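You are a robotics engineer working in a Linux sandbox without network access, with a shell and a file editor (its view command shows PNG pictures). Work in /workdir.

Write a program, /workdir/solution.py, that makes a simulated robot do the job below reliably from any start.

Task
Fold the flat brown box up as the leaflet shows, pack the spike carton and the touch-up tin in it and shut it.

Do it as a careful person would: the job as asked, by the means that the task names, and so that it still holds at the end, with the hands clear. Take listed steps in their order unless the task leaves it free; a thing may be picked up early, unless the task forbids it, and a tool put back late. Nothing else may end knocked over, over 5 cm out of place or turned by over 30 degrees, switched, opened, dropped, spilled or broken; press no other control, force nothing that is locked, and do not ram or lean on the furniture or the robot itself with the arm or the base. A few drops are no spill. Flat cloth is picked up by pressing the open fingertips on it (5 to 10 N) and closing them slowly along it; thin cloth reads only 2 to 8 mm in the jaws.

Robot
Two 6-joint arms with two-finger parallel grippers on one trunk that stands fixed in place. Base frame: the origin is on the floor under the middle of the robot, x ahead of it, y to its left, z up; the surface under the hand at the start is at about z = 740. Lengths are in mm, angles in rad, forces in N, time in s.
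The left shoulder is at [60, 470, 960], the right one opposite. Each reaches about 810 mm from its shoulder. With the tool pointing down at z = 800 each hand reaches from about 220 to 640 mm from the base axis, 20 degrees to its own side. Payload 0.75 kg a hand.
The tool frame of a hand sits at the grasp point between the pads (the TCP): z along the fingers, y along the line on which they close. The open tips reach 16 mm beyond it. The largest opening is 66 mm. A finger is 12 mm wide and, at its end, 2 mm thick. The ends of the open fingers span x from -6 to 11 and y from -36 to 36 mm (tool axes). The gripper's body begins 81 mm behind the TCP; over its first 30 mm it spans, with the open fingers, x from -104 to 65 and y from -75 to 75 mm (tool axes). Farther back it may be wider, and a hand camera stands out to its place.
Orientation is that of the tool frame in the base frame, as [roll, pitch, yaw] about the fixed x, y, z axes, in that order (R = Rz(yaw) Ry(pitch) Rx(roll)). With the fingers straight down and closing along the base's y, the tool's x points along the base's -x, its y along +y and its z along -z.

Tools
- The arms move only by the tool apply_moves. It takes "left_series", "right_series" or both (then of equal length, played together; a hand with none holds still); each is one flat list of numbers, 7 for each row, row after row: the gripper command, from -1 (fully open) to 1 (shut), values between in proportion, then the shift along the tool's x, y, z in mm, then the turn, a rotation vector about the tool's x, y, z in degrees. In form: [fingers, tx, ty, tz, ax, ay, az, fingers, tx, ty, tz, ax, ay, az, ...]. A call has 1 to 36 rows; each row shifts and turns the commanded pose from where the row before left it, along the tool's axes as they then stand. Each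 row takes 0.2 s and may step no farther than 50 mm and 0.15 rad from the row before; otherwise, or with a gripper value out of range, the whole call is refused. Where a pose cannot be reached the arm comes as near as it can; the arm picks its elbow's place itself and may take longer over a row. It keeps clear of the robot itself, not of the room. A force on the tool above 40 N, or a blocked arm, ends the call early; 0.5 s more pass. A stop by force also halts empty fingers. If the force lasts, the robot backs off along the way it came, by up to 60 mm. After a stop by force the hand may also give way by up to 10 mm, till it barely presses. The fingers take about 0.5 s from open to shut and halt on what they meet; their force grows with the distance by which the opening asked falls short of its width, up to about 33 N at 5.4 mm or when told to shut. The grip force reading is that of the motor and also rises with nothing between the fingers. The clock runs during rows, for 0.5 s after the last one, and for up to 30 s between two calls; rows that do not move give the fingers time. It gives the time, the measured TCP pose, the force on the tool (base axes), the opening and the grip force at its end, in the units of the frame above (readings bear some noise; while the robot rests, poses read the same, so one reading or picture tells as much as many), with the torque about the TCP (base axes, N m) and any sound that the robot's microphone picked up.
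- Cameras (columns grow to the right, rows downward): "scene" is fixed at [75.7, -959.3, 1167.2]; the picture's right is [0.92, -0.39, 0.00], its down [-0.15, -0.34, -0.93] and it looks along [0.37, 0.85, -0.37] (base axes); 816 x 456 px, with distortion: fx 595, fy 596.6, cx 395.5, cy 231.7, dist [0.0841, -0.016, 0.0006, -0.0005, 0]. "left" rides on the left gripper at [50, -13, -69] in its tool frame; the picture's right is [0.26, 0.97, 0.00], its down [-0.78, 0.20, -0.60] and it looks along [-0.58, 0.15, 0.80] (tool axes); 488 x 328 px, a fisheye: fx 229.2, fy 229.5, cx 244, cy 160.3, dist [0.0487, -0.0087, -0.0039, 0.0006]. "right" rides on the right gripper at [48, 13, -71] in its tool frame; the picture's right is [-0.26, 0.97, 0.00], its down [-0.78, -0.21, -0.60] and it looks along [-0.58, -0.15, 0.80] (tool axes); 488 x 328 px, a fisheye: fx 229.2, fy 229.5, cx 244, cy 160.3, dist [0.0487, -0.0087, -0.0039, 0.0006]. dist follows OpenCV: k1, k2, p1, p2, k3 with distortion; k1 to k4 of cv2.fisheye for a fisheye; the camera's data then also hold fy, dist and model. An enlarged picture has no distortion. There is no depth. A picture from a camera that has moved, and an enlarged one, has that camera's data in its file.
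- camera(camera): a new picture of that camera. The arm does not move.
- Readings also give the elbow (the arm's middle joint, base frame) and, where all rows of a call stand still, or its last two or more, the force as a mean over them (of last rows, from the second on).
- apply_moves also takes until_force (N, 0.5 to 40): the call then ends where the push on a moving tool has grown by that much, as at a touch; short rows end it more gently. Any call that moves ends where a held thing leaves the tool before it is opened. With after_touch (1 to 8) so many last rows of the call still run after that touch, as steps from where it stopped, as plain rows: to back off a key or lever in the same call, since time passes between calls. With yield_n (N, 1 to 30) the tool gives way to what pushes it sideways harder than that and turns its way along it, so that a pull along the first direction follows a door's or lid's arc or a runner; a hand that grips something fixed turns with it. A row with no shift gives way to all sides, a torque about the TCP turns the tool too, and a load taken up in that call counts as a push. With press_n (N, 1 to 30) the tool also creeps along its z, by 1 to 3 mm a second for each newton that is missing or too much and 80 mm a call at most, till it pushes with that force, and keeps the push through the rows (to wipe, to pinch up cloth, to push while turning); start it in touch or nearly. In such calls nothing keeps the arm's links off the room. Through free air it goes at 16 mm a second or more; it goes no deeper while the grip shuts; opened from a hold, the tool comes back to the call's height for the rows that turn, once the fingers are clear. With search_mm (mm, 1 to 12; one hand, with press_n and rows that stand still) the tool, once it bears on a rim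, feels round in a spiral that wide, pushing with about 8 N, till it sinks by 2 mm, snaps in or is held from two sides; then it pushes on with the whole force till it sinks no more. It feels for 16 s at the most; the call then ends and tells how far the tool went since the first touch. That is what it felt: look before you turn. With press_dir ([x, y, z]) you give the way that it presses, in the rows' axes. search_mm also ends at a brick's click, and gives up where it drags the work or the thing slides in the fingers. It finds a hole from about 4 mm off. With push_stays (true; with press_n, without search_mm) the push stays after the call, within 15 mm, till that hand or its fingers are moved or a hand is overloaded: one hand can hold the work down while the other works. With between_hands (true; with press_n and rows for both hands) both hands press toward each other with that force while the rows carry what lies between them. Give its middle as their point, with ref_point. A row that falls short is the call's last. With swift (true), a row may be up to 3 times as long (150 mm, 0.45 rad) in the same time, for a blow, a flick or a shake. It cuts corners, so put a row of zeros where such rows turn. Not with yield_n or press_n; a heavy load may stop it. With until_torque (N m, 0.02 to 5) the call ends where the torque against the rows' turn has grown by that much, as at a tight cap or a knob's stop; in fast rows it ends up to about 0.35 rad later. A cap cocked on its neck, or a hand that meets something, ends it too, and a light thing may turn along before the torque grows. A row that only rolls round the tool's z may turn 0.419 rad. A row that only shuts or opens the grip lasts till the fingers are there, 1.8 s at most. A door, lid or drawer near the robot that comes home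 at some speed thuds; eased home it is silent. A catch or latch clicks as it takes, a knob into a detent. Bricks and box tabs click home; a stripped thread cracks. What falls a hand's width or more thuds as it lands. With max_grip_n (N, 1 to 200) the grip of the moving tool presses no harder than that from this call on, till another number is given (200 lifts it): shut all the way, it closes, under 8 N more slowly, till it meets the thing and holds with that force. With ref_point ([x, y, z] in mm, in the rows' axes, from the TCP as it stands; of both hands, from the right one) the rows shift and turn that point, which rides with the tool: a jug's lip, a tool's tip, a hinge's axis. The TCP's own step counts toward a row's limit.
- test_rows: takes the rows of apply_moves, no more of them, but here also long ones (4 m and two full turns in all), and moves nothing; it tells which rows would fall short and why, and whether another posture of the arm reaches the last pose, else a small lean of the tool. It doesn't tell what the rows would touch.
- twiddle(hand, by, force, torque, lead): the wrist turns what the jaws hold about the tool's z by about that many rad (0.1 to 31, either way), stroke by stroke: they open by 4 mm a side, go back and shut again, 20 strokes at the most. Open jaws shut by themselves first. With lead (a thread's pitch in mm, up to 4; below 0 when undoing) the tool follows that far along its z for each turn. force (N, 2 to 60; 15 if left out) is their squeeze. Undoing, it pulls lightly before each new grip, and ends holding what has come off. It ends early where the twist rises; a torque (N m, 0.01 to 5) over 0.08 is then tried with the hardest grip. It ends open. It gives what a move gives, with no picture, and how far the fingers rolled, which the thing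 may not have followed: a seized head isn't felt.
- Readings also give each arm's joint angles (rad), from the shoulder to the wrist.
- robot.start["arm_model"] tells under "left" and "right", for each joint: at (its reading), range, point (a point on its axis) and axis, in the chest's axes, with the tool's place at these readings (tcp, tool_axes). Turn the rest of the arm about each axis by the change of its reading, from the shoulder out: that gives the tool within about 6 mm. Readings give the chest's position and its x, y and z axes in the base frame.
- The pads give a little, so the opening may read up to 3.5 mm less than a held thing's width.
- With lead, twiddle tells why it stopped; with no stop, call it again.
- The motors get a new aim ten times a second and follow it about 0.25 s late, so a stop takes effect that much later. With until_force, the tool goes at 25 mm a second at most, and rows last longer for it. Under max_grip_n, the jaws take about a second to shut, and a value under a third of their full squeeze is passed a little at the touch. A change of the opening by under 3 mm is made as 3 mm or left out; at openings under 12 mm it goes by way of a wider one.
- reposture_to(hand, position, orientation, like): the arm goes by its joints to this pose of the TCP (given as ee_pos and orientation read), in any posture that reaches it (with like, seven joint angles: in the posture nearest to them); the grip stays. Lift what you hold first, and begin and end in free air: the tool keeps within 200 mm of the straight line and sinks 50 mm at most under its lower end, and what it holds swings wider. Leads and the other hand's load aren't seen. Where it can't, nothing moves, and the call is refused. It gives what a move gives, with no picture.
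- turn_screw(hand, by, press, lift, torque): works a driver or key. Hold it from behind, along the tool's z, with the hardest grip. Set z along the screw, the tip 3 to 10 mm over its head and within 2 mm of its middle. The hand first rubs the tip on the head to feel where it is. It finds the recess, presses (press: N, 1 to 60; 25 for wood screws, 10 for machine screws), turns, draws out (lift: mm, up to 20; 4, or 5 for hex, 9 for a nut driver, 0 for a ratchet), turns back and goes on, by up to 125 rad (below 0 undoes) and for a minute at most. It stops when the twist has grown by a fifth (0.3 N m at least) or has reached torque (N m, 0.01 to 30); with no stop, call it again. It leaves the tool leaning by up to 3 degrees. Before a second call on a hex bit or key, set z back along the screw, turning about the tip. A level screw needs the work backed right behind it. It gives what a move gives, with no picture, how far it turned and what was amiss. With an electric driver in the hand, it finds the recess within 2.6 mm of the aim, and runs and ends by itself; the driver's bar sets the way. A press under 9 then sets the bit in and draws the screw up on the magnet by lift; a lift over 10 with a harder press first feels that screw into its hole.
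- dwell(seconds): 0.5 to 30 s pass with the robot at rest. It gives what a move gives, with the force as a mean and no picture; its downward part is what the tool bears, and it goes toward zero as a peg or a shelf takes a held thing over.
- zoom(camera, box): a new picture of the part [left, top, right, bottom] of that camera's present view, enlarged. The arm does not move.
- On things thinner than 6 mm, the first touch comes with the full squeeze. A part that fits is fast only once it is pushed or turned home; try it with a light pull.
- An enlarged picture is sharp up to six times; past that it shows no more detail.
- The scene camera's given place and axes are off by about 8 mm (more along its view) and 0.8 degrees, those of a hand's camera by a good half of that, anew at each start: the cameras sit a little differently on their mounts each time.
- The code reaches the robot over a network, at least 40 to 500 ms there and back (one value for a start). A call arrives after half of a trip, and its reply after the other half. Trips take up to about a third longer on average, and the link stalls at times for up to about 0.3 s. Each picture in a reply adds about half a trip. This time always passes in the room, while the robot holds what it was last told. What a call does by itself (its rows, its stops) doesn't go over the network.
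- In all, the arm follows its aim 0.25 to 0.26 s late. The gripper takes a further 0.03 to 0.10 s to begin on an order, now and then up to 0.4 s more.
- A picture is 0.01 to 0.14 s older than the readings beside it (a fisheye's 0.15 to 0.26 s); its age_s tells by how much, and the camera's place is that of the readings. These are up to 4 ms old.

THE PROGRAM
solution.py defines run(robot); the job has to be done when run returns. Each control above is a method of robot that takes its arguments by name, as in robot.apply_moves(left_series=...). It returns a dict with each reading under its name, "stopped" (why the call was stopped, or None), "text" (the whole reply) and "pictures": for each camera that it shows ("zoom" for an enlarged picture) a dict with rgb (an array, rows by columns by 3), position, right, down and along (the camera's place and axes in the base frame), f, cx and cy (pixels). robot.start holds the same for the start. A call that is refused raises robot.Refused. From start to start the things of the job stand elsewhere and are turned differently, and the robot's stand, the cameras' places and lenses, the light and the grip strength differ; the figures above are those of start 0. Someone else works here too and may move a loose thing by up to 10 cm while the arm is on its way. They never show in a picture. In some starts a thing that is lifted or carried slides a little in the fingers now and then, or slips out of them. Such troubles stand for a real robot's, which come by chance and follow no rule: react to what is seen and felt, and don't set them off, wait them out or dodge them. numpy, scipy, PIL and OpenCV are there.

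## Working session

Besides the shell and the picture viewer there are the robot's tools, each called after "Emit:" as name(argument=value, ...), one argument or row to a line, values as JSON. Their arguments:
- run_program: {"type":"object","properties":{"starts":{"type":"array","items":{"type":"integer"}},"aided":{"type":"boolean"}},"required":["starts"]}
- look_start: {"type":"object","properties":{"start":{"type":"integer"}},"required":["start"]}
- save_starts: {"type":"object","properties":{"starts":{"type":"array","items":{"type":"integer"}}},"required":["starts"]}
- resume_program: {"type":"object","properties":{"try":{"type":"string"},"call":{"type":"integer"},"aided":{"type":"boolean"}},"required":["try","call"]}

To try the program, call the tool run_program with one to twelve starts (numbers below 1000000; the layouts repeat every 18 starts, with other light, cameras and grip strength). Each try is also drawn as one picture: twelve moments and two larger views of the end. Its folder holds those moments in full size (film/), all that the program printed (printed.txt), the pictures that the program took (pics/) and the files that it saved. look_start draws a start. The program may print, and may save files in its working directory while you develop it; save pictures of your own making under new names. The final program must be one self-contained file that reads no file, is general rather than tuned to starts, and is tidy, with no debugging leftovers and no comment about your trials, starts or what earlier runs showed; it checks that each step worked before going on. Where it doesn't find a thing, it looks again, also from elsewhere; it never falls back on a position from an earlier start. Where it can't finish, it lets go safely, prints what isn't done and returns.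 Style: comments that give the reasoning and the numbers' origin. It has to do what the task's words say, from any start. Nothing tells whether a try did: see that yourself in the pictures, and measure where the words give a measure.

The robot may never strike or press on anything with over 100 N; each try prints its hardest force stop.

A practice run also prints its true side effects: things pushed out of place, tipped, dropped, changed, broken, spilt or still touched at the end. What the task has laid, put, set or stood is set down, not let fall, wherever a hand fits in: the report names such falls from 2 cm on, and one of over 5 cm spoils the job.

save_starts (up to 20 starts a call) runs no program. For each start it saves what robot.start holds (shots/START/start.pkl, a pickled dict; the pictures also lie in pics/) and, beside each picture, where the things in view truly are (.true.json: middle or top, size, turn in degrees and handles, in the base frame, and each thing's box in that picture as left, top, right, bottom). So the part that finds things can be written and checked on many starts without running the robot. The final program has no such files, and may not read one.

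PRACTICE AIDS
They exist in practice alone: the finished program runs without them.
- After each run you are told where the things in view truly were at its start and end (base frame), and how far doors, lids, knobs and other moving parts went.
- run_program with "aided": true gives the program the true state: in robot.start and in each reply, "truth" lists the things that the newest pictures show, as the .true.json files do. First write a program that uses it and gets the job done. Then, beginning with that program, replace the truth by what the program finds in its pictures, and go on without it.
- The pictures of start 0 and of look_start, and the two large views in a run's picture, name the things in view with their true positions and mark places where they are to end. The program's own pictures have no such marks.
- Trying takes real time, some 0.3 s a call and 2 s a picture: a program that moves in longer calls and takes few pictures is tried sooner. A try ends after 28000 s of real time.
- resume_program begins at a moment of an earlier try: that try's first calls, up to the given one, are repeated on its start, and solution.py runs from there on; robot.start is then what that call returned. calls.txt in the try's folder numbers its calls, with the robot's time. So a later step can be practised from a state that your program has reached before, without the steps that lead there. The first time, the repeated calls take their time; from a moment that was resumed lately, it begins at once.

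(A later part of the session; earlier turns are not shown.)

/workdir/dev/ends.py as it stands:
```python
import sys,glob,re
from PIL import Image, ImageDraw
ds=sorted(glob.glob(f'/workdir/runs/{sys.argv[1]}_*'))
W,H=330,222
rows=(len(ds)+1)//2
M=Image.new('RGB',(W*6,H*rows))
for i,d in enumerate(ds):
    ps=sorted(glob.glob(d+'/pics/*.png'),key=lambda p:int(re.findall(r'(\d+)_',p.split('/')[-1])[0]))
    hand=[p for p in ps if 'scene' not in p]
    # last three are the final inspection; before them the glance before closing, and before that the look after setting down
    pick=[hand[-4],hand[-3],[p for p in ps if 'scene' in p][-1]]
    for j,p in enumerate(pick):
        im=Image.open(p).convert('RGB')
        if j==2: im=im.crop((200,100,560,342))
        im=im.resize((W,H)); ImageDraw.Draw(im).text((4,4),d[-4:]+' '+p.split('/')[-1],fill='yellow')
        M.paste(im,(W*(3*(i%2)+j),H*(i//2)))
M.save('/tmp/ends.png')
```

View /tmp/ends.png

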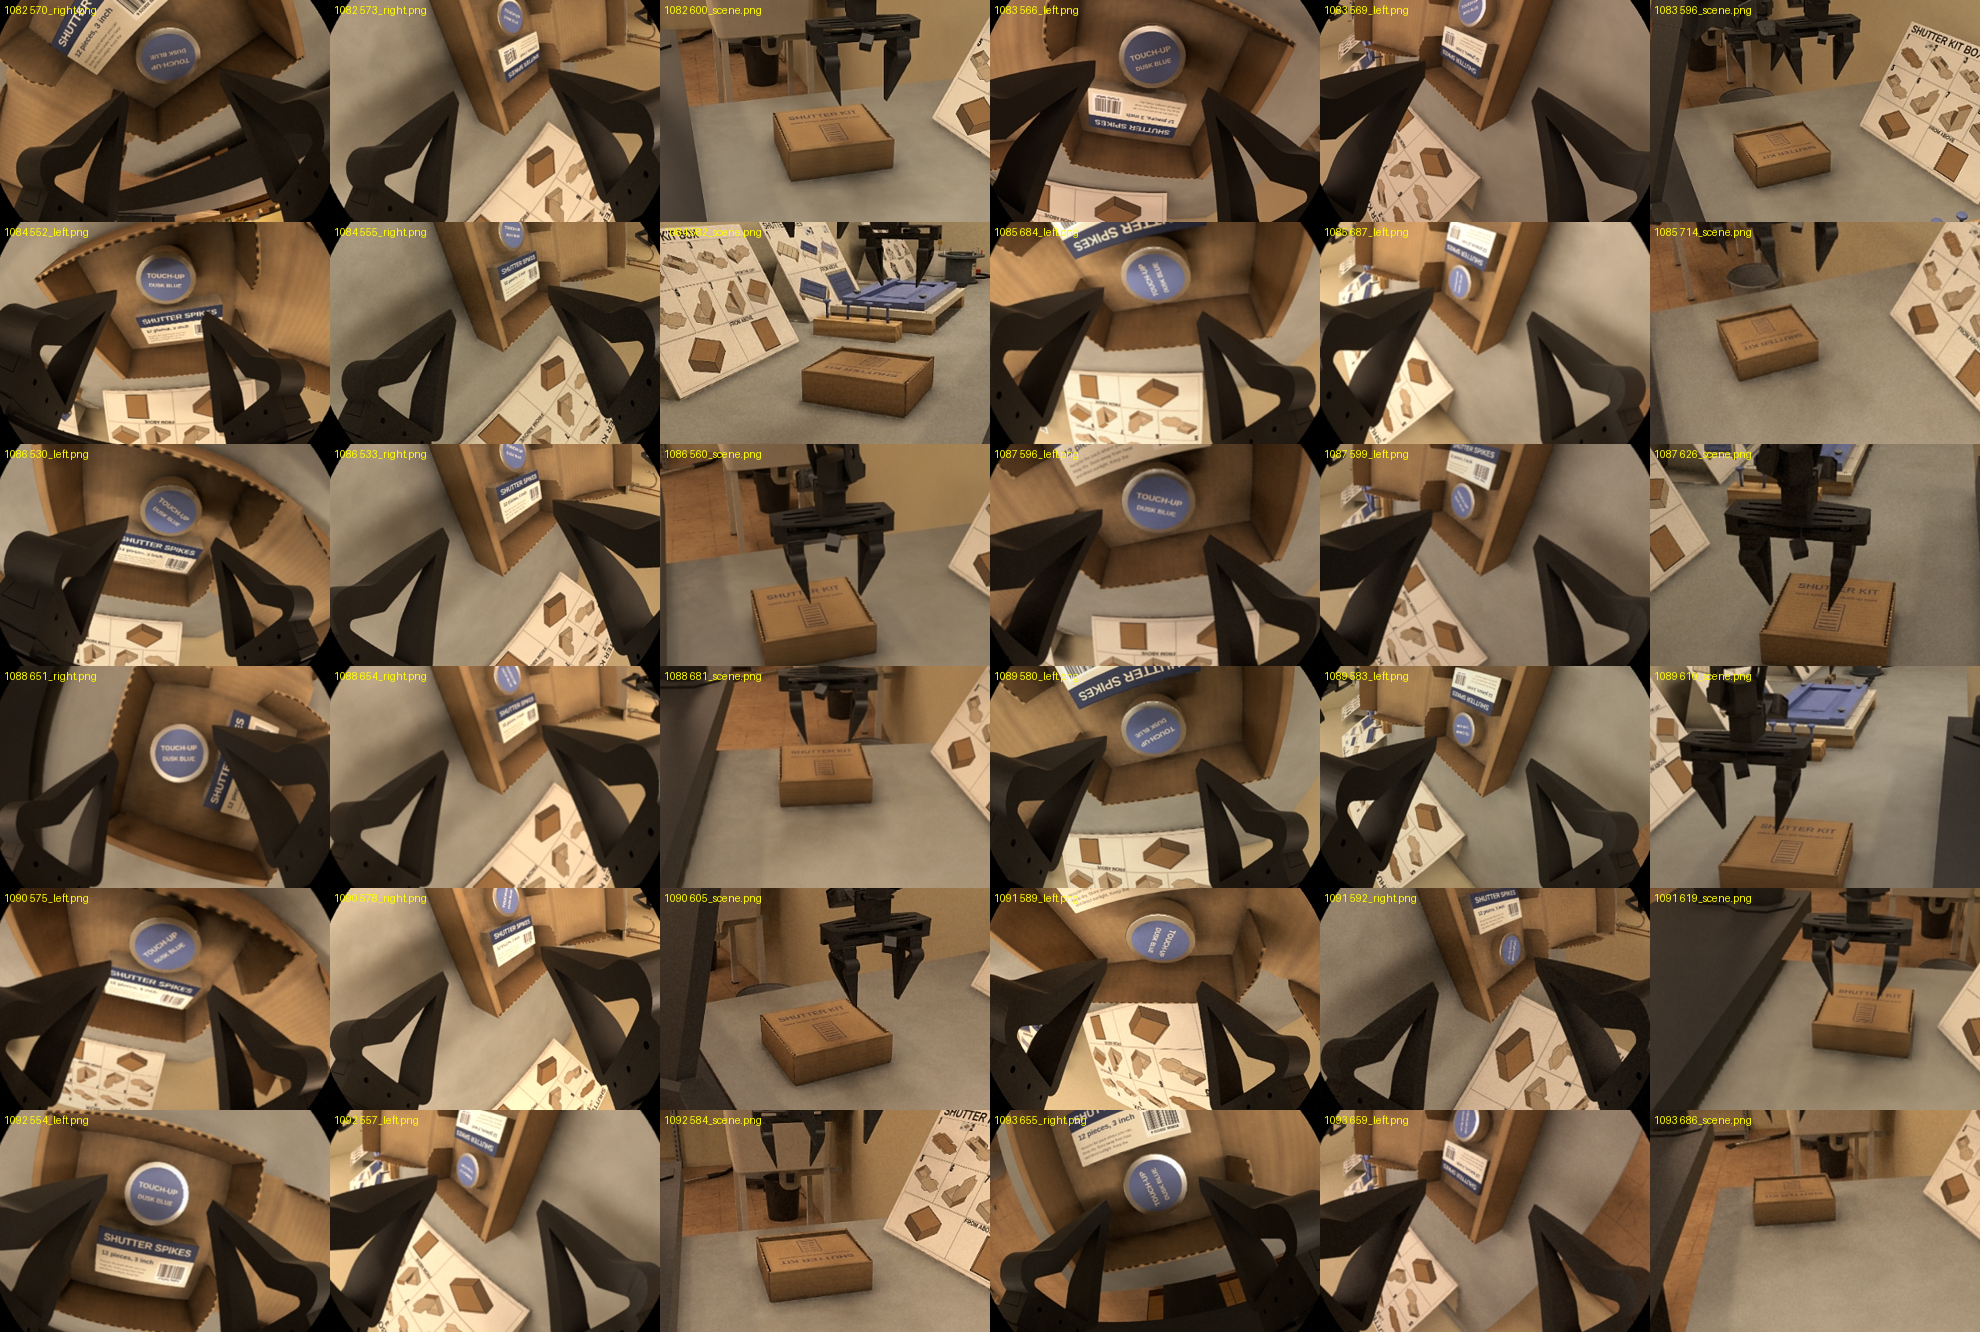

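Emit:
run_program(
  starts=[1094,1095,1096,1097,1098,1099],
)

```text
start 1094: the program ran to its end; ended at 1117 s after 603 calls; force stops 1, the hardest at 40 N; side effects: none; picture: runs/107_start1094/film.png
truly, at the start (base frame, mm): flat brown box middle [419.0, -67.0, 742.0], turned 175.0 degrees; spike carton middle [605.0, 207.0, 750.0], turned 147.0 degrees; flat brown box inside top [418.0, -69.0, 743.0], turned 175.0 degrees; touch-up tin middle [420.0, 229.0, 750.0], turned -140.0 degrees; flat brown box right side middle [306.0, -57.0, 742.0], turned to -0.0 degrees (shut 90.0, open 0.0); flat brown box right back ear middle [297.0, -164.0, 742.0], turned to -0.0 degrees (shut 90.0, open 0.0); flat brown box back wall middle [409.0, -175.0, 742.0], turned to -0.1 degrees (shut 90.0, open 0.0); flat brown box inner wall middle [433.0, 100.0, 742.0], turned to 0.0 degrees (shut 90.0, open 0.0); flat brown box right front ear middle [315.0, 50.0, 742.0], turned to -0.0 degrees (shut 90.0, open 0.0); flat brown box right lid wing middle [298.0, -272.0, 741.0], turned to -0.0 degrees (shut 90.0, open 0.0); flat brown box front wall middle [428.0, 41.0, 742.0], turned to 0.0 degrees (shut 90.0, open 0.0); flat brown box wall top middle [431.0, 71.0, 742.0], turned to -0.0 degrees (shut 90.0, open 0.0); flat brown box lid middle [400.0, -277.0, 741.0], turned to 0.1 degrees (shut 90.0, open 0.0); flat brown box left side middle [531.0, -77.0, 742.0], turned to -0.0 degrees (shut 90.0, open 0.0); flat brown box left back ear middle [522.0, -184.0, 742.0], turned to -0.0 degrees (shut 90.0, open 0.0); flat brown box left front ear middle [541.0, 30.0, 742.0], turned to -0.0 degrees (shut 90.0, open 0.0)
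truly, at the end (base frame, mm): flat brown box middle [402.0, 22.0, 741.0], turned -179.0 degrees; blue spike middle [551.0, -455.0, 785.0], turned -90.0 degrees; blue spike middle [601.0, -455.0, 785.0], turned -90.0 degrees; flat brown box wall top middle [401.0, 100.0, 795.0], turned to 89.8 degrees (shut 90.0, open 0.0); flat brown box front wall middle [401.0, 103.0, 768.0], turned to 89.5 degrees (shut 90.0, open 0.0); flat brown box right front ear middle [343.0, 99.0, 768.0], turned to 89.6 degrees (shut 90.0, open 0.0); flat brown box inner wall middle [401.0, 96.0, 768.0], turned to 89.5 degrees (shut 90.0, open 0.0); drilled block middle [628.0, -455.0, 760.0], turned -90.0 degrees; blue spike middle [653.0, -455.0, 785.0], turned -90.0 degrees; flat brown box back wall middle [402.0, -61.0, 768.0], turned to 87.8 degrees (shut 90.0, open 0.0); flat brown box lid middle [402.0, 15.0, 791.0], turned to 94.6 degrees (shut 90.0, open 0.0); flat brown box right side middle [315.0, 21.0, 768.0], turned to 89.7 degrees (shut 90.0, open 0.0); flat brown box right lid wing middle [322.0, 16.0, 771.0], turned to 98.2 degrees (shut 90.0, open 0.0); blue spike middle [707.0, -455.0, 785.0], turned -90.0 degrees; flat brown box left side middle [488.0, 22.0, 768.0], turned to 89.7 degrees (shut 90.0, open 0.0)
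truly, parts that move: flat brown box right side turns from 90 (shut) to 0 (open) degrees: -0 at the start, -0 to 160.7 on the way, 89.7 at the end; flat brown box right back ear turns from 90 (shut) to 0 (open) degrees: -0 at the start, -77.3 to 141.2 on the way, 89.5 at the end; flat brown box back wall turns from 90 (shut) to 0 (open) degrees: -0.1 at the start, -1.6 to 90.5 on the way, 87.8 at the end; flat brown box inner wall turns from 90 (shut) to 0 (open) degrees: 0 at the start, -1.1 to 109.4 on the way, 89.5 at the end; flat brown box right front ear turns from 90 (shut) to 0 (open) degrees: -0 at the start, -77.4 to 140.6 on the way, 89.6 at the end; flat brown box right lid wing turns from 90 (shut) to 0 (open) degrees: -0 at the start, -0 to 172 on the way, 98.2 at the end; flat brown box front wall turns from 90 (shut) to 0 (open) degrees: 0 at the start, -0.3 to 91.4 on the way, 89.5 at the end; flat brown box wall top turns from 90 (shut) to 0 (open) degrees: -0 at the start, -1 to 98.4 on the way, 89.8 at the end
Once more, near side: the touch-up tin is not where it was
Once more, front ear+: stopped in row 3 (right hand): the force on the tool passed its limit at 40 N (the readings are from after the stop); the commanded pose is now the measured one
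The box is packed and shut.

start 1095: the program ran to its end; ended at 1346 s after 577 calls; force stops 0; side effects: none; picture: runs/107_start1095/film.png
truly, at the start (base frame, mm): flat brown box middle [475.0, -125.0, 742.0], turned 137.0 degrees; spike carton middle [363.0, 158.0, 750.0], turned 54.0 degrees; flat brown box inside top [474.0, -126.0, 743.0], turned 137.0 degrees; touch-up tin middle [296.0, -12.0, 750.0], turned -54.0 degrees; flat brown box back wall middle [401.0, -204.0, 742.0], turned to -0.1 degrees (shut 90.0, open 0.0); flat brown box right back ear middle [319.0, -127.0, 742.0], turned to -0.0 degrees (shut 90.0, open 0.0); flat brown box lid middle [331.0, -280.0, 741.0], turned to 0.1 degrees (shut 90.0, open 0.0); flat brown box right lid wing middle [254.0, -213.0, 741.0], turned to -0.0 degrees (shut 90.0, open 0.0); flat brown box left back ear middle [484.0, -281.0, 742.0], turned to -0.0 degrees (shut 90.0, open 0.0); flat brown box right side middle [392.0, -48.0, 742.0], turned to -0.0 degrees (shut 90.0, open 0.0); flat brown box left lid wing middle [404.0, -352.0, 741.0], turned to -0.0 degrees (shut 90.0, open 0.0); flat brown box right front ear middle [465.0, 31.0, 742.0], turned to -0.0 degrees (shut 90.0, open 0.0); flat brown box lid flap middle [264.0, -352.0, 741.0], turned to -0.0 degrees (shut 90.0, open 0.0); flat brown box left side middle [558.0, -202.0, 742.0], turned to -0.0 degrees (shut 90.0, open 0.0); flat brown box front wall middle [548.0, -46.0, 742.0], turned to 0.0 degrees (shut 90.0, open 0.0); flat brown box wall top middle [569.0, -24.0, 742.0], turned to -0.0 degrees (shut 90.0, open 0.0)
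truly, at the end (base frame, mm): flat brown box middle [410.0, 12.0, 741.0], turned -179.0 degrees; flat brown box wall top middle [408.0, 91.0, 795.0], turned to 88.5 degrees (shut 90.0, open 0.0); blue spike middle [551.0, -555.0, 785.0], turned -90.0 degrees; flat brown box front wall middle [408.0, 94.0, 768.0], turned to 89.5 degrees (shut 90.0, open 0.0); flat brown box right front ear middle [350.0, 89.0, 768.0], turned to 89.6 degrees (shut 90.0, open 0.0); flat brown box inner wall middle [408.0, 87.0, 769.0], turned to 90.7 degrees (shut 90.0, open 0.0); flat brown box back wall middle [411.0, -71.0, 768.0], turned to 87.8 degrees (shut 90.0, open 0.0); blue spike middle [601.0, -555.0, 785.0], turned -90.0 degrees; drilled block middle [628.0, -555.0, 760.0], turned -90.0 degrees; flat brown box lid middle [410.0, 5.0, 791.0], turned to 94.6 degrees (shut 90.0, open 0.0); blue spike middle [653.0, -555.0, 785.0], turned -90.0 degrees; flat brown box right side middle [323.0, 10.0, 768.0], turned to 89.7 degrees (shut 90.0, open 0.0); flat brown box right lid wing middle [331.0, 6.0, 771.0], turned to 98.9 degrees (shut 90.0, open 0.0); flat brown box left side middle [496.0, 14.0, 768.0], turned to 89.7 degrees (shut 90.0, open 0.0); blue spike middle [707.0, -555.0, 785.0], turned -90.0 degrees; leaflet middle [788.0, -204.0, 873.0], turned -94.0 degrees
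truly, parts that move: flat brown box back wall turns from 90 (shut) to 0 (open) degrees: -0.1 at the start, -1.4 to 90.5 on the way, 87.8 at the end; flat brown box right back ear turns from 90 (shut) to 0 (open) degrees: -0 at the start, -78 to 140.4 on the way, 89.5 at the end; flat brown box lid turns from 90 (shut) to 0 (open) degrees: 0.1 at the start, -1.3 to 94.7 on the way, 94.6 at the end; flat brown box right lid wing turns from 90 (shut) to 0 (open) degrees: -0 at the start, -0 to 172 on the way, 98.9 at the end; flat brown box left back ear turns from 90 (shut) to 0 (open) degrees: -0 at the start, -78.9 to 137 on the way, 89.5 at the end; flat brown box right side turns from 90 (shut) to 0 (open) degrees: -0 at the start, -0 to 160.9 on the way, 89.7 at the end; flat brown box left lid wing turns from 90 (shut) to 0 (open) degrees: -0 at the start, -0 to 172 on the way, 99.3 at the end; flat brown box right front ear turns from 90 (shut) to 0 (open) degrees: -0 at the start, -78 to 138.5 on the way, 89.6 at the end
The box is packed and shut.

start 1096: the program ran to its end; ended at 1318 s after 558 calls; force stops 0; side effects: none; picture: runs/107_start1096/film.png
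truly, at the start (base frame, mm): flat brown box middle [546.0, -243.0, 741.0], turned 30.0 degrees; spike carton middle [340.0, 25.0, 753.0], turned -114.0 degrees; flat brown box inside top [545.0, -242.0, 743.0], turned 30.0 degrees; touch-up tin middle [454.0, 131.0, 750.0], turned -137.0 degrees; flat brown box left back ear middle [395.0, -206.0, 741.0], turned to 0.0 degrees (shut 90.0, open 0.0); flat brown box left side middle [448.0, -300.0, 741.0], turned to 0.0 degrees (shut 90.0, open 0.0); flat brown box left lid wing middle [351.0, -108.0, 742.0], turned to 0.0 degrees (shut 90.0, open 0.0); flat brown box back wall middle [492.0, -149.0, 741.0], turned to -0.0 degrees (shut 90.0, open 0.0); flat brown box lid middle [441.0, -60.0, 742.0], turned to 0.0 degrees (shut 90.0, open 0.0); flat brown box left front ear middle [502.0, -393.0, 742.0], turned to 0.0 degrees (shut 90.0, open 0.0); flat brown box lid flap middle [392.0, 25.0, 741.0], turned to -0.0 degrees (shut 90.0, open 0.0); flat brown box front wall middle [600.0, -337.0, 741.0], turned to -0.0 degrees (shut 90.0, open 0.0); flat brown box right back ear middle [591.0, -94.0, 741.0], turned to 0.0 degrees (shut 90.0, open 0.0); flat brown box right lid wing middle [528.0, -6.0, 742.0], turned to 0.0 degrees (shut 90.0, open 0.0); flat brown box wall top middle [615.0, -363.0, 741.0], turned to 0.0 degrees (shut 90.0, open 0.0); flat brown box right side middle [644.0, -187.0, 741.0], turned to -0.0 degrees (shut 90.0, open 0.0)
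truly, at the end (base frame, mm): flat brown box middle [408.0, -24.0, 741.0], turned -2.0 degrees; flat brown box wall top middle [405.0, -102.0, 794.0], turned to 90.5 degrees (shut 90.0, open 0.0); flat brown box front wall middle [405.0, -105.0, 768.0], turned to 89.5 degrees (shut 90.0, open 0.0); flat brown box inner wall middle [405.0, -98.0, 768.0], turned to 88.7 degrees (shut 90.0, open 0.0); blue spike middle [551.0, -555.0, 785.0], turned -90.0 degrees; flat brown box back wall middle [411.0, 59.0, 768.0], turned to 87.8 degrees (shut 90.0, open 0.0); flat brown box left back ear middle [354.0, 57.0, 768.0], turned to 89.5 degrees (shut 90.0, open 0.0); blue spike middle [601.0, -555.0, 785.0], turned -90.0 degrees; flat brown box lid middle [408.0, -17.0, 792.0], turned to 94.3 degrees (shut 90.0, open 0.0); flat brown box left side middle [322.0, -21.0, 768.0], turned to 89.7 degrees (shut 90.0, open 0.0); flat brown box left lid wing middle [330.0, -16.0, 771.0], turned to 99.1 degrees (shut 90.0, open 0.0); flat brown box right side middle [495.0, -27.0, 768.0], turned to 89.7 degrees (shut 90.0, open 0.0); drilled block middle [628.0, -555.0, 760.0], turned -90.0 degrees; blue spike middle [653.0, -555.0, 785.0], turned -90.0 degrees; blue spike middle [707.0, -555.0, 785.0], turned -90.0 degrees
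truly, parts that move: flat brown box left back ear turns from 90 (shut) to 0 (open) degrees: 0 at the start, -77.8 to 140.6 on the way, 89.5 at the end; flat brown box left side turns from 90 (shut) to 0 (open) degrees: 0 at the start, 0 to 160.9 on the way, 89.7 at the end; flat brown box left lid wing turns from 90 (shut) to 0 (open) degrees: 0 at the start, 0 to 172 on the way, 99.1 at the end; flat brown box back wall turns from 90 (shut) to 0 (open) degrees: -0 at the start, -1.7 to 90.5 on the way, 87.8 at the end; flat brown box lid turns from 90 (shut) to 0 (open) degrees: 0 at the start, -0.9 to 94.7 on the way, 94.3 at the end; flat brown box left front ear turns from 90 (shut) to 0 (open) degrees: 0 at the start, -77.8 to 139 on the way, 89.6 at the end; flat brown box lid flap turns from 90 (shut) to 0 (open) degrees: -0 at the start, -0 to 121.4 on the way, 85.5 at the end; flat brown box front wall turns from 90 (shut) to 0 (open) degrees: -0 at the start, -0 to 90.7 on the way, 89.5 at the end
The box is packed and shut.

start 1097: the program ran to its end; ended at 1386 s after 678 calls; force stops 0; side effects: none; picture: runs/107_start1097/film.png
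truly, at the start (base frame, mm): flat brown box middle [482.0, -186.0, 742.0], turned 169.0 degrees; spike carton middle [564.0, 74.0, 750.0], turned 19.0 degrees; flat brown box inside top [481.0, -188.0, 743.0], turned 169.0 degrees; touch-up tin middle [375.0, 83.0, 750.0], turned 42.0 degrees; flat brown box right side middle [371.0, -165.0, 742.0], turned to -0.0 degrees (shut 90.0, open 0.0); flat brown box right back ear middle [350.0, -270.0, 742.0], turned to -0.0 degrees (shut 90.0, open 0.0); flat brown box right front ear middle [391.0, -59.0, 742.0], turned to -0.0 degrees (shut 90.0, open 0.0); flat brown box back wall middle [461.0, -292.0, 742.0], turned to -0.1 degrees (shut 90.0, open 0.0); flat brown box inner wall middle [514.0, -22.0, 742.0], turned to 0.0 degrees (shut 90.0, open 0.0); flat brown box right lid wing middle [340.0, -377.0, 741.0], turned to -0.0 degrees (shut 90.0, open 0.0); flat brown box wall top middle [508.0, -50.0, 742.0], turned to -0.0 degrees (shut 90.0, open 0.0); flat brown box front wall middle [502.0, -80.0, 742.0], turned to 0.0 degrees (shut 90.0, open 0.0); flat brown box lid middle [442.0, -393.0, 741.0], turned to 0.1 degrees (shut 90.0, open 0.0); flat brown box left side middle [593.0, -208.0, 742.0], turned to -0.0 degrees (shut 90.0, open 0.0); flat brown box left back ear middle [572.0, -313.0, 742.0], turned to -0.0 degrees (shut 90.0, open 0.0); flat brown box left lid wing middle [542.0, -416.0, 741.0], turned to -0.0 degrees (shut 90.0, open 0.0)
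truly, at the end (base frame, mm): flat brown box middle [402.0, 16.0, 741.0], turned -178.0 degrees; flat brown box wall top middle [400.0, 95.0, 795.0], turned to 90.5 degrees (shut 90.0, open 0.0); flat brown box front wall middle [400.0, 98.0, 768.0], turned to 89.5 degrees (shut 90.0, open 0.0); flat brown box right front ear middle [343.0, 93.0, 768.0], turned to 89.6 degrees (shut 90.0, open 0.0); flat brown box back wall middle [405.0, -66.0, 768.0], turned to 87.8 degrees (shut 90.0, open 0.0); blue spike middle [551.0, -605.0, 785.0], turned -90.0 degrees; flat brown box lid middle [403.0, 9.0, 791.0], turned to 94.7 degrees (shut 90.0, open 0.0); blue spike middle [601.0, -605.0, 785.0], turned -90.0 degrees; flat brown box right side middle [316.0, 14.0, 768.0], turned to 89.8 degrees (shut 90.0, open 0.0); flat brown box right lid wing middle [324.0, 10.0, 771.0], turned to 98.6 degrees (shut 90.0, open 0.0); flat brown box left side middle [489.0, 19.0, 768.0], turned to 89.7 degrees (shut 90.0, open 0.0); drilled block middle [628.0, -605.0, 760.0], turned -90.0 degrees; blue spike middle [653.0, -605.0, 785.0], turned -90.0 degrees; blue spike middle [707.0, -605.0, 785.0], turned -90.0 degrees
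truly, parts that move: flat brown box right side turns from 90 (shut) to 0 (open) degrees: -0 at the start, -0 to 160.9 on the way, 89.8 at the end; flat brown box right back ear turns from 90 (shut) to 0 (open) degrees: -0 at the start, -77.7 to 142.2 on the way, 89.5 at the end; flat brown box right front ear turns from 90 (shut) to 0 (open) degrees: -0 at the start, -77.8 to 139 on the way, 89.6 at the end; flat brown box back wall turns from 90 (shut) to 0 (open) degrees: -0.1 at the start, -1.7 to 90.5 on the way, 87.8 at the end; flat brown box inner wall turns from 90 (shut) to 0 (open) degrees: 0 at the start, 0 to 109.5 on the way, 88.7 at the end; flat brown box right lid wing turns from 90 (shut) to 0 (open) degrees: -0 at the start, -0 to 172 on the way, 98.6 at the end; flat brown box wall top turns from 90 (shut) to 0 (open) degrees: -0 at the start, -0.1 to 98.6 on the way, 90.5 at the end; flat brown box front wall turns from 90 (shut) to 0 (open) degrees: 0 at the start, -0.1 to 90.8 on the way, 89.5 at the end
Once more, spike carton: the spike carton is not where it was
The box is packed and shut.

start 1098: the program ran to its end; ended at 1173 s after 600 calls; force stops 1, the hardest at 40 N; side effects: none; picture: runs/107_start1098/film.png
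truly, at the start (base frame, mm): flat brown box middle [348.0, -198.0, 742.0], turned -157.0 degrees; spike carton middle [417.0, 92.0, 750.0], turned 35.0 degrees; flat brown box inside top [349.0, -199.0, 743.0], turned -157.0 degrees; touch-up tin middle [304.0, 113.0, 750.0], turned -9.0 degrees; flat brown box inner wall middle [283.0, -44.0, 742.0], turned to 0.0 degrees (shut 90.0, open 0.0); flat brown box left front ear middle [410.0, -55.0, 742.0], turned to -0.0 degrees (shut 90.0, open 0.0); flat brown box wall top middle [294.0, -71.0, 742.0], turned to -0.0 degrees (shut 90.0, open 0.0); flat brown box front wall middle [306.0, -98.0, 742.0], turned to 0.0 degrees (shut 90.0, open 0.0); flat brown box back wall middle [391.0, -298.0, 742.0], turned to -0.1 degrees (shut 90.0, open 0.0); flat brown box right side middle [244.0, -242.0, 742.0], turned to -0.0 degrees (shut 90.0, open 0.0); flat brown box right back ear middle [287.0, -341.0, 742.0], turned to -0.0 degrees (shut 90.0, open 0.0); flat brown box left side middle [453.0, -154.0, 742.0], turned to -0.0 degrees (shut 90.0, open 0.0); flat brown box right front ear middle [202.0, -143.0, 742.0], turned to -0.0 degrees (shut 90.0, open 0.0); flat brown box left back ear middle [495.0, -253.0, 742.0], turned to -0.0 degrees (shut 90.0, open 0.0); flat brown box lid middle [431.0, -392.0, 741.0], turned to 0.1 degrees (shut 90.0, open 0.0); flat brown box right lid wing middle [338.0, -435.0, 741.0], turned to -0.0 degrees (shut 90.0, open 0.0)
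truly, at the end (base frame, mm): flat brown box middle [409.0, 20.0, 741.0], turned -179.0 degrees; blue spike middle [501.0, -555.0, 785.0], turned -90.0 degrees; flat brown box wall top middle [408.0, 98.0, 795.0], turned to 89.6 degrees (shut 90.0, open 0.0); flat brown box front wall middle [408.0, 101.0, 768.0], turned to 89.5 degrees (shut 90.0, open 0.0); flat brown box right front ear middle [351.0, 97.0, 768.0], turned to 89.6 degrees (shut 90.0, open 0.0); flat brown box inner wall middle [408.0, 94.0, 768.0], turned to 89.7 degrees (shut 90.0, open 0.0); blue spike middle [551.0, -555.0, 785.0], turned -90.0 degrees; flat brown box lid flap middle [408.0, 90.0, 766.0], turned to 85.1 degrees (shut 90.0, open 0.0); flat brown box back wall middle [410.0, -63.0, 768.0], turned to 87.8 degrees (shut 90.0, open 0.0); blue spike middle [603.0, -555.0, 785.0], turned -90.0 degrees; drilled block middle [578.0, -555.0, 760.0], turned -90.0 degrees; flat brown box lid middle [409.0, 12.0, 791.0], turned to 94.7 degrees (shut 90.0, open 0.0); flat brown box right side middle [323.0, 18.0, 768.0], turned to 89.7 degrees (shut 90.0, open 0.0); flat brown box right lid wing middle [330.0, 14.0, 771.0], turned to 97.5 degrees (shut 90.0, open 0.0); blue spike middle [657.0, -555.0, 785.0], turned -90.0 degrees; flat brown box left side middle [496.0, 21.0, 768.0], turned to 89.7 degrees (shut 90.0, open 0.0)
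truly, parts that move: flat brown box inner wall turns from 90 (shut) to 0 (open) degrees: 0 at the start, -0.1 to 109.6 on the way, 89.7 at the end; flat brown box left front ear turns from 90 (shut) to 0 (open) degrees: -0 at the start, -78.8 to 135.5 on the way, 89.6 at the end; flat brown box wall top turns from 90 (shut) to 0 (open) degrees: -0 at the start, -0.2 to 98.4 on the way, 89.6 at the end; flat brown box front wall turns from 90 (shut) to 0 (open) degrees: 0 at the start, -1.9 to 90.8 on the way, 89.5 at the end; flat brown box back wall turns from 90 (shut) to 0 (open) degrees: -0.1 at the start, -1.6 to 90.5 on the way, 87.8 at the end; flat brown box right side turns from 90 (shut) to 0 (open) degrees: -0 at the start, -0 to 160.6 on the way, 89.7 at the end; flat brown box right back ear turns from 90 (shut) to 0 (open) degrees: -0 at the start, -76.7 to 140.7 on the way, 89.5 at the end; flat brown box left side turns from 90 (shut) to 0 (open) degrees: -0 at the start, -0 to 161.1 on the way, 89.7 at the end
Once more, front ear+: stopped in row 3 (right hand): the force on the tool passed its limit at 40 N (the readings are from after the stop); the commanded pose is now the measured one
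The box is packed and shut.

start 1099: the program ran to its end; ended at 1234 s after 657 calls; force stops 0; side effects: none; picture: runs/107_start1099/film.png
truly, at the start (base frame, mm): flat brown box middle [442.0, -162.0, 741.0], turned -18.0 degrees; spike carton middle [582.0, 164.0, 752.0], turned -159.0 degrees; flat brown box inside top [443.0, -161.0, 743.0], turned -18.0 degrees; touch-up tin middle [325.0, 137.0, 750.0], turned 159.0 degrees; flat brown box left side middle [335.0, -127.0, 741.0], turned to -0.0 degrees (shut 90.0, open 0.0); flat brown box left front ear middle [301.0, -229.0, 741.0], turned to -0.0 degrees (shut 90.0, open 0.0); flat brown box left back ear middle [368.0, -25.0, 741.0], turned to 0.0 degrees (shut 90.0, open 0.0); flat brown box left lid wing middle [412.0, 74.0, 741.0], turned to 0.0 degrees (shut 90.0, open 0.0); flat brown box front wall middle [408.0, -265.0, 741.0], turned to -0.0 degrees (shut 90.0, open 0.0); flat brown box back wall middle [476.0, -59.0, 741.0], turned to 0.0 degrees (shut 90.0, open 0.0); flat brown box wall top middle [399.0, -293.0, 741.0], turned to 0.0 degrees (shut 90.0, open 0.0); flat brown box lid flap middle [539.0, 132.0, 741.0], turned to -0.0 degrees (shut 90.0, open 0.0); flat brown box inner wall middle [390.0, -321.0, 741.0], turned to 0.0 degrees (shut 90.0, open 0.0); flat brown box lid middle [508.0, 39.0, 741.0], turned to 0.0 degrees (shut 90.0, open 0.0); flat brown box right side middle [550.0, -197.0, 741.0], turned to 0.0 degrees (shut 90.0, open 0.0); flat brown box right front ear middle [516.0, -300.0, 741.0], turned to 0.0 degrees (shut 90.0, open 0.0)
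truly, at the end (base frame, mm): flat brown box middle [395.0, -13.0, 741.0], turned 0.0 degrees; flat brown box wall top middle [395.0, -92.0, 795.0], turned to 90.4 degrees (shut 90.0, open 0.0); flat brown box front wall middle [395.0, -95.0, 768.0], turned to 89.5 degrees (shut 90.0, open 0.0); flat brown box inner wall middle [395.0, -88.0, 768.0], turned to 88.8 degrees (shut 90.0, open 0.0); flat brown box back wall middle [395.0, 70.0, 768.0], turned to 87.8 degrees (shut 90.0, open 0.0); flat brown box left back ear middle [337.0, 65.0, 768.0], turned to 89.5 degrees (shut 90.0, open 0.0); blue spike middle [551.0, -555.0, 785.0], turned -90.0 degrees; blue spike middle [601.0, -555.0, 785.0], turned -90.0 degrees; flat brown box lid middle [395.0, -6.0, 792.0], turned to 94.1 degrees (shut 90.0, open 0.0); flat brown box left side middle [308.0, -13.0, 768.0], turned to 89.7 degrees (shut 90.0, open 0.0); flat brown box left lid wing middle [316.0, -9.0, 772.0], turned to 97.4 degrees (shut 90.0, open 0.0); flat brown box right side middle [482.0, -13.0, 768.0], turned to 89.7 degrees (shut 90.0, open 0.0); drilled block middle [628.0, -555.0, 760.0], turned -90.0 degrees; blue spike middle [653.0, -555.0, 785.0], turned -90.0 degrees; blue spike middle [707.0, -555.0, 785.0], turned -90.0 degrees
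truly, parts that move: flat brown box left side turns from 90 (shut) to 0 (open) degrees: -0 at the start, -0 to 160.8 on the way, 89.7 at the end; flat brown box left front ear turns from 90 (shut) to 0 (open) degrees: -0 at the start, -77.4 to 136.7 on the way, 89.6 at the end; flat brown box left back ear turns from 90 (shut) to 0 (open) degrees: 0 at the start, -77.4 to 140.3 on the way, 89.5 at the end; flat brown box left lid wing turns from 90 (shut) to 0 (open) degrees: 0 at the start, 0 to 172 on the way, 97.4 at the end; flat brown box front wall turns from 90 (shut) to 0 (open) degrees: -0 at the start, -0.1 to 91.1 on the way, 89.5 at the end; flat brown box back wall turns from 90 (shut) to 0 (open) degrees: 0 at the start, -1.6 to 90.5 on the way, 87.8 at the end; flat brown box wall top turns from 90 (shut) to 0 (open) degrees: 0 at the start, 0 to 98.3 on the way, 90.4 at the end; flat brown box lid flap turns from 90 (shut) to 0 (open) degrees: -0 at the start, -0.1 to 121.4 on the way, 85.7 at the end
Once more, spike carton: the spike carton is not where it was
Once more, spike carton: the spike carton is not where it was
The box is packed and shut.
```

```bash
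cd /workdir && python3 dev/ends.py 107 && md5sum solution.py && for d in runs/106_* runs/107_*; do echo "== $d"; cat $d/printed.txt | cut -c1-170; done; wc -l solution.py; grep -nE "open\(|pickle|truth|np\.load|imread|\.save\(|imwrite" solution.py | head
```

```text
19164522d59af1a81dba108fbc9cfe99  solution.py
== runs/106_start1082
The box is packed and shut.
== runs/106_start1083
The box is packed and shut.
== runs/106_start1084
The box is packed and shut.
== runs/106_start1085
Once more, near side: it did not come out right
Once more, spike carton: stopped in row 7 (left hand): the held thing left the tool; the commanded pose is now the measured one
Once more, spike carton: stopped in row 8 (left hand): the held thing left the tool; the commanded pose is now the measured one
The box is packed and shut.
== runs/106_start1086
The box is packed and shut.
== runs/106_start1087
The box is packed and shut.
== runs/106_start1088
Once more, near side: stopped in row 6 (left hand): the force on the tool passed its limit at 40 N (the readings are from after the stop); the commanded pose is now the m
Once more, spike carton: stopped in row 9 (left hand): the held thing left the tool; the commanded pose is now the measured one
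The box is packed and shut.
== runs/106_start1089
Once more, near side: stopped in row 6 (left hand): the held thing left the tool; the commanded pose is now the measured one
The box is packed and shut.
== runs/106_start1090
The box is packed and shut.
== runs/106_start1091
Once more, near side: the touch-up tin is not where it was
The box is packed and shut.
== runs/106_start1092
The box is packed and shut.
== runs/106_start1093
Once more, wing+: stopped in row 10 (left hand): the force on the tool passed its limit at 40 N (the readings are from after the stop); the commanded pose is now the meas
The box is packed and shut.
== runs/107_start1094
Once more, near side: the touch-up tin is not where it was
Once more, front ear+: stopped in row 3 (right hand): the force on the tool passed its limit at 40 N (the readings are from after the stop); the commanded pose is now the
The box is packed and shut.
== runs/107_start1095
The box is packed and shut.
== runs/107_start1096
The box is packed and shut.
== runs/107_start1097
Once more, spike carton: the spike carton is not where it was
The box is packed and shut.
== runs/107_start1098
Once more, front ear+: stopped in row 3 (right hand): the force on the tool passed its limit at 40 N (the readings are from after the stop); the commanded pose is now the
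The box is packed and shut.
== runs/107_start1099
Once more, spike carton: the spike carton is not where it was
Once more, spike carton: the spike carton is not where it was
The box is packed and shut.
2057 solution.py
```

View /tmp/ends.png

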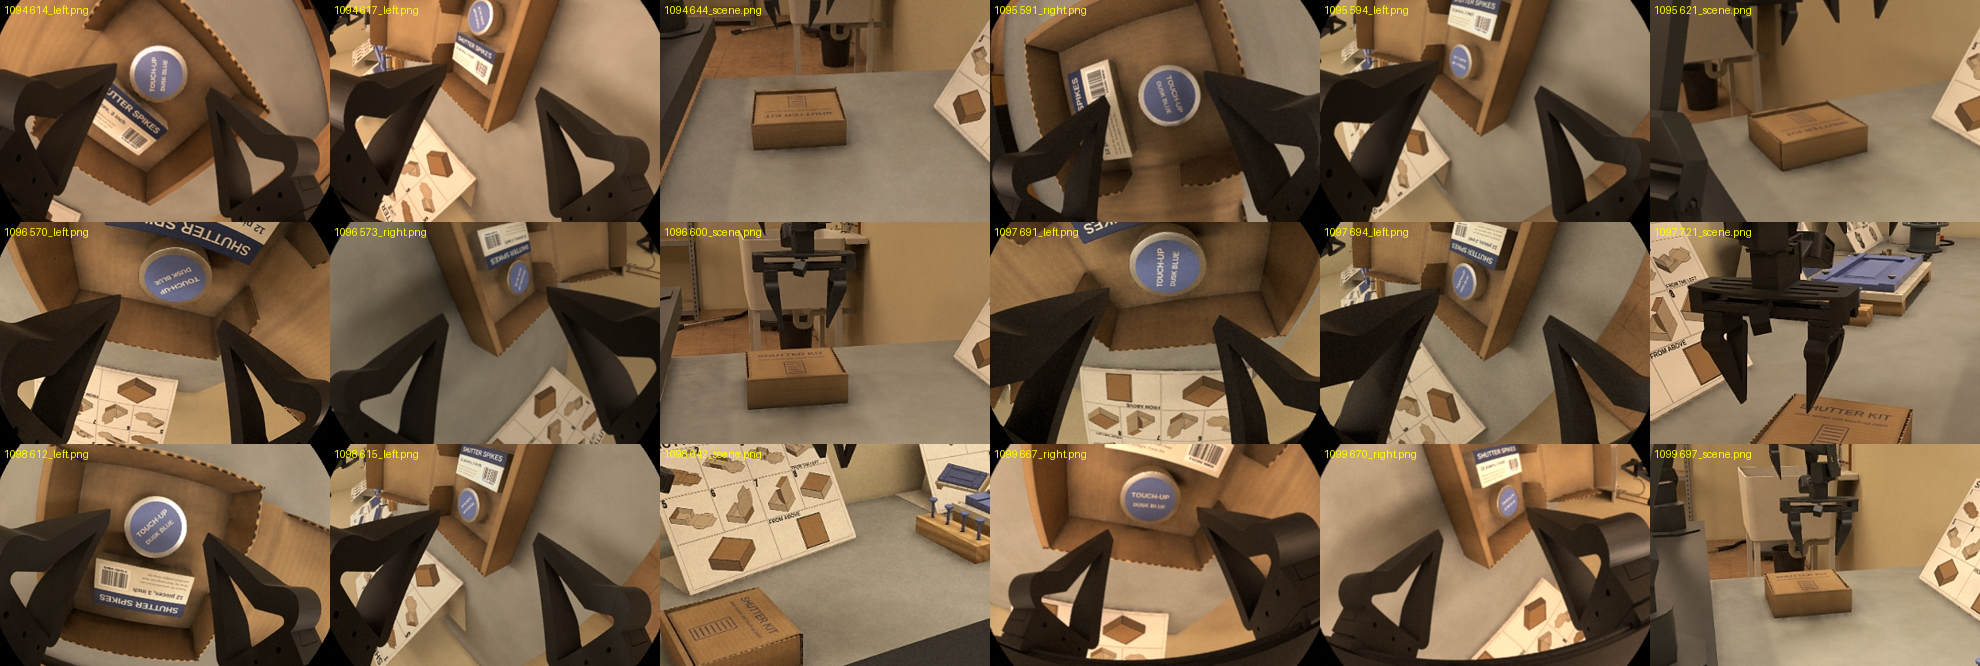

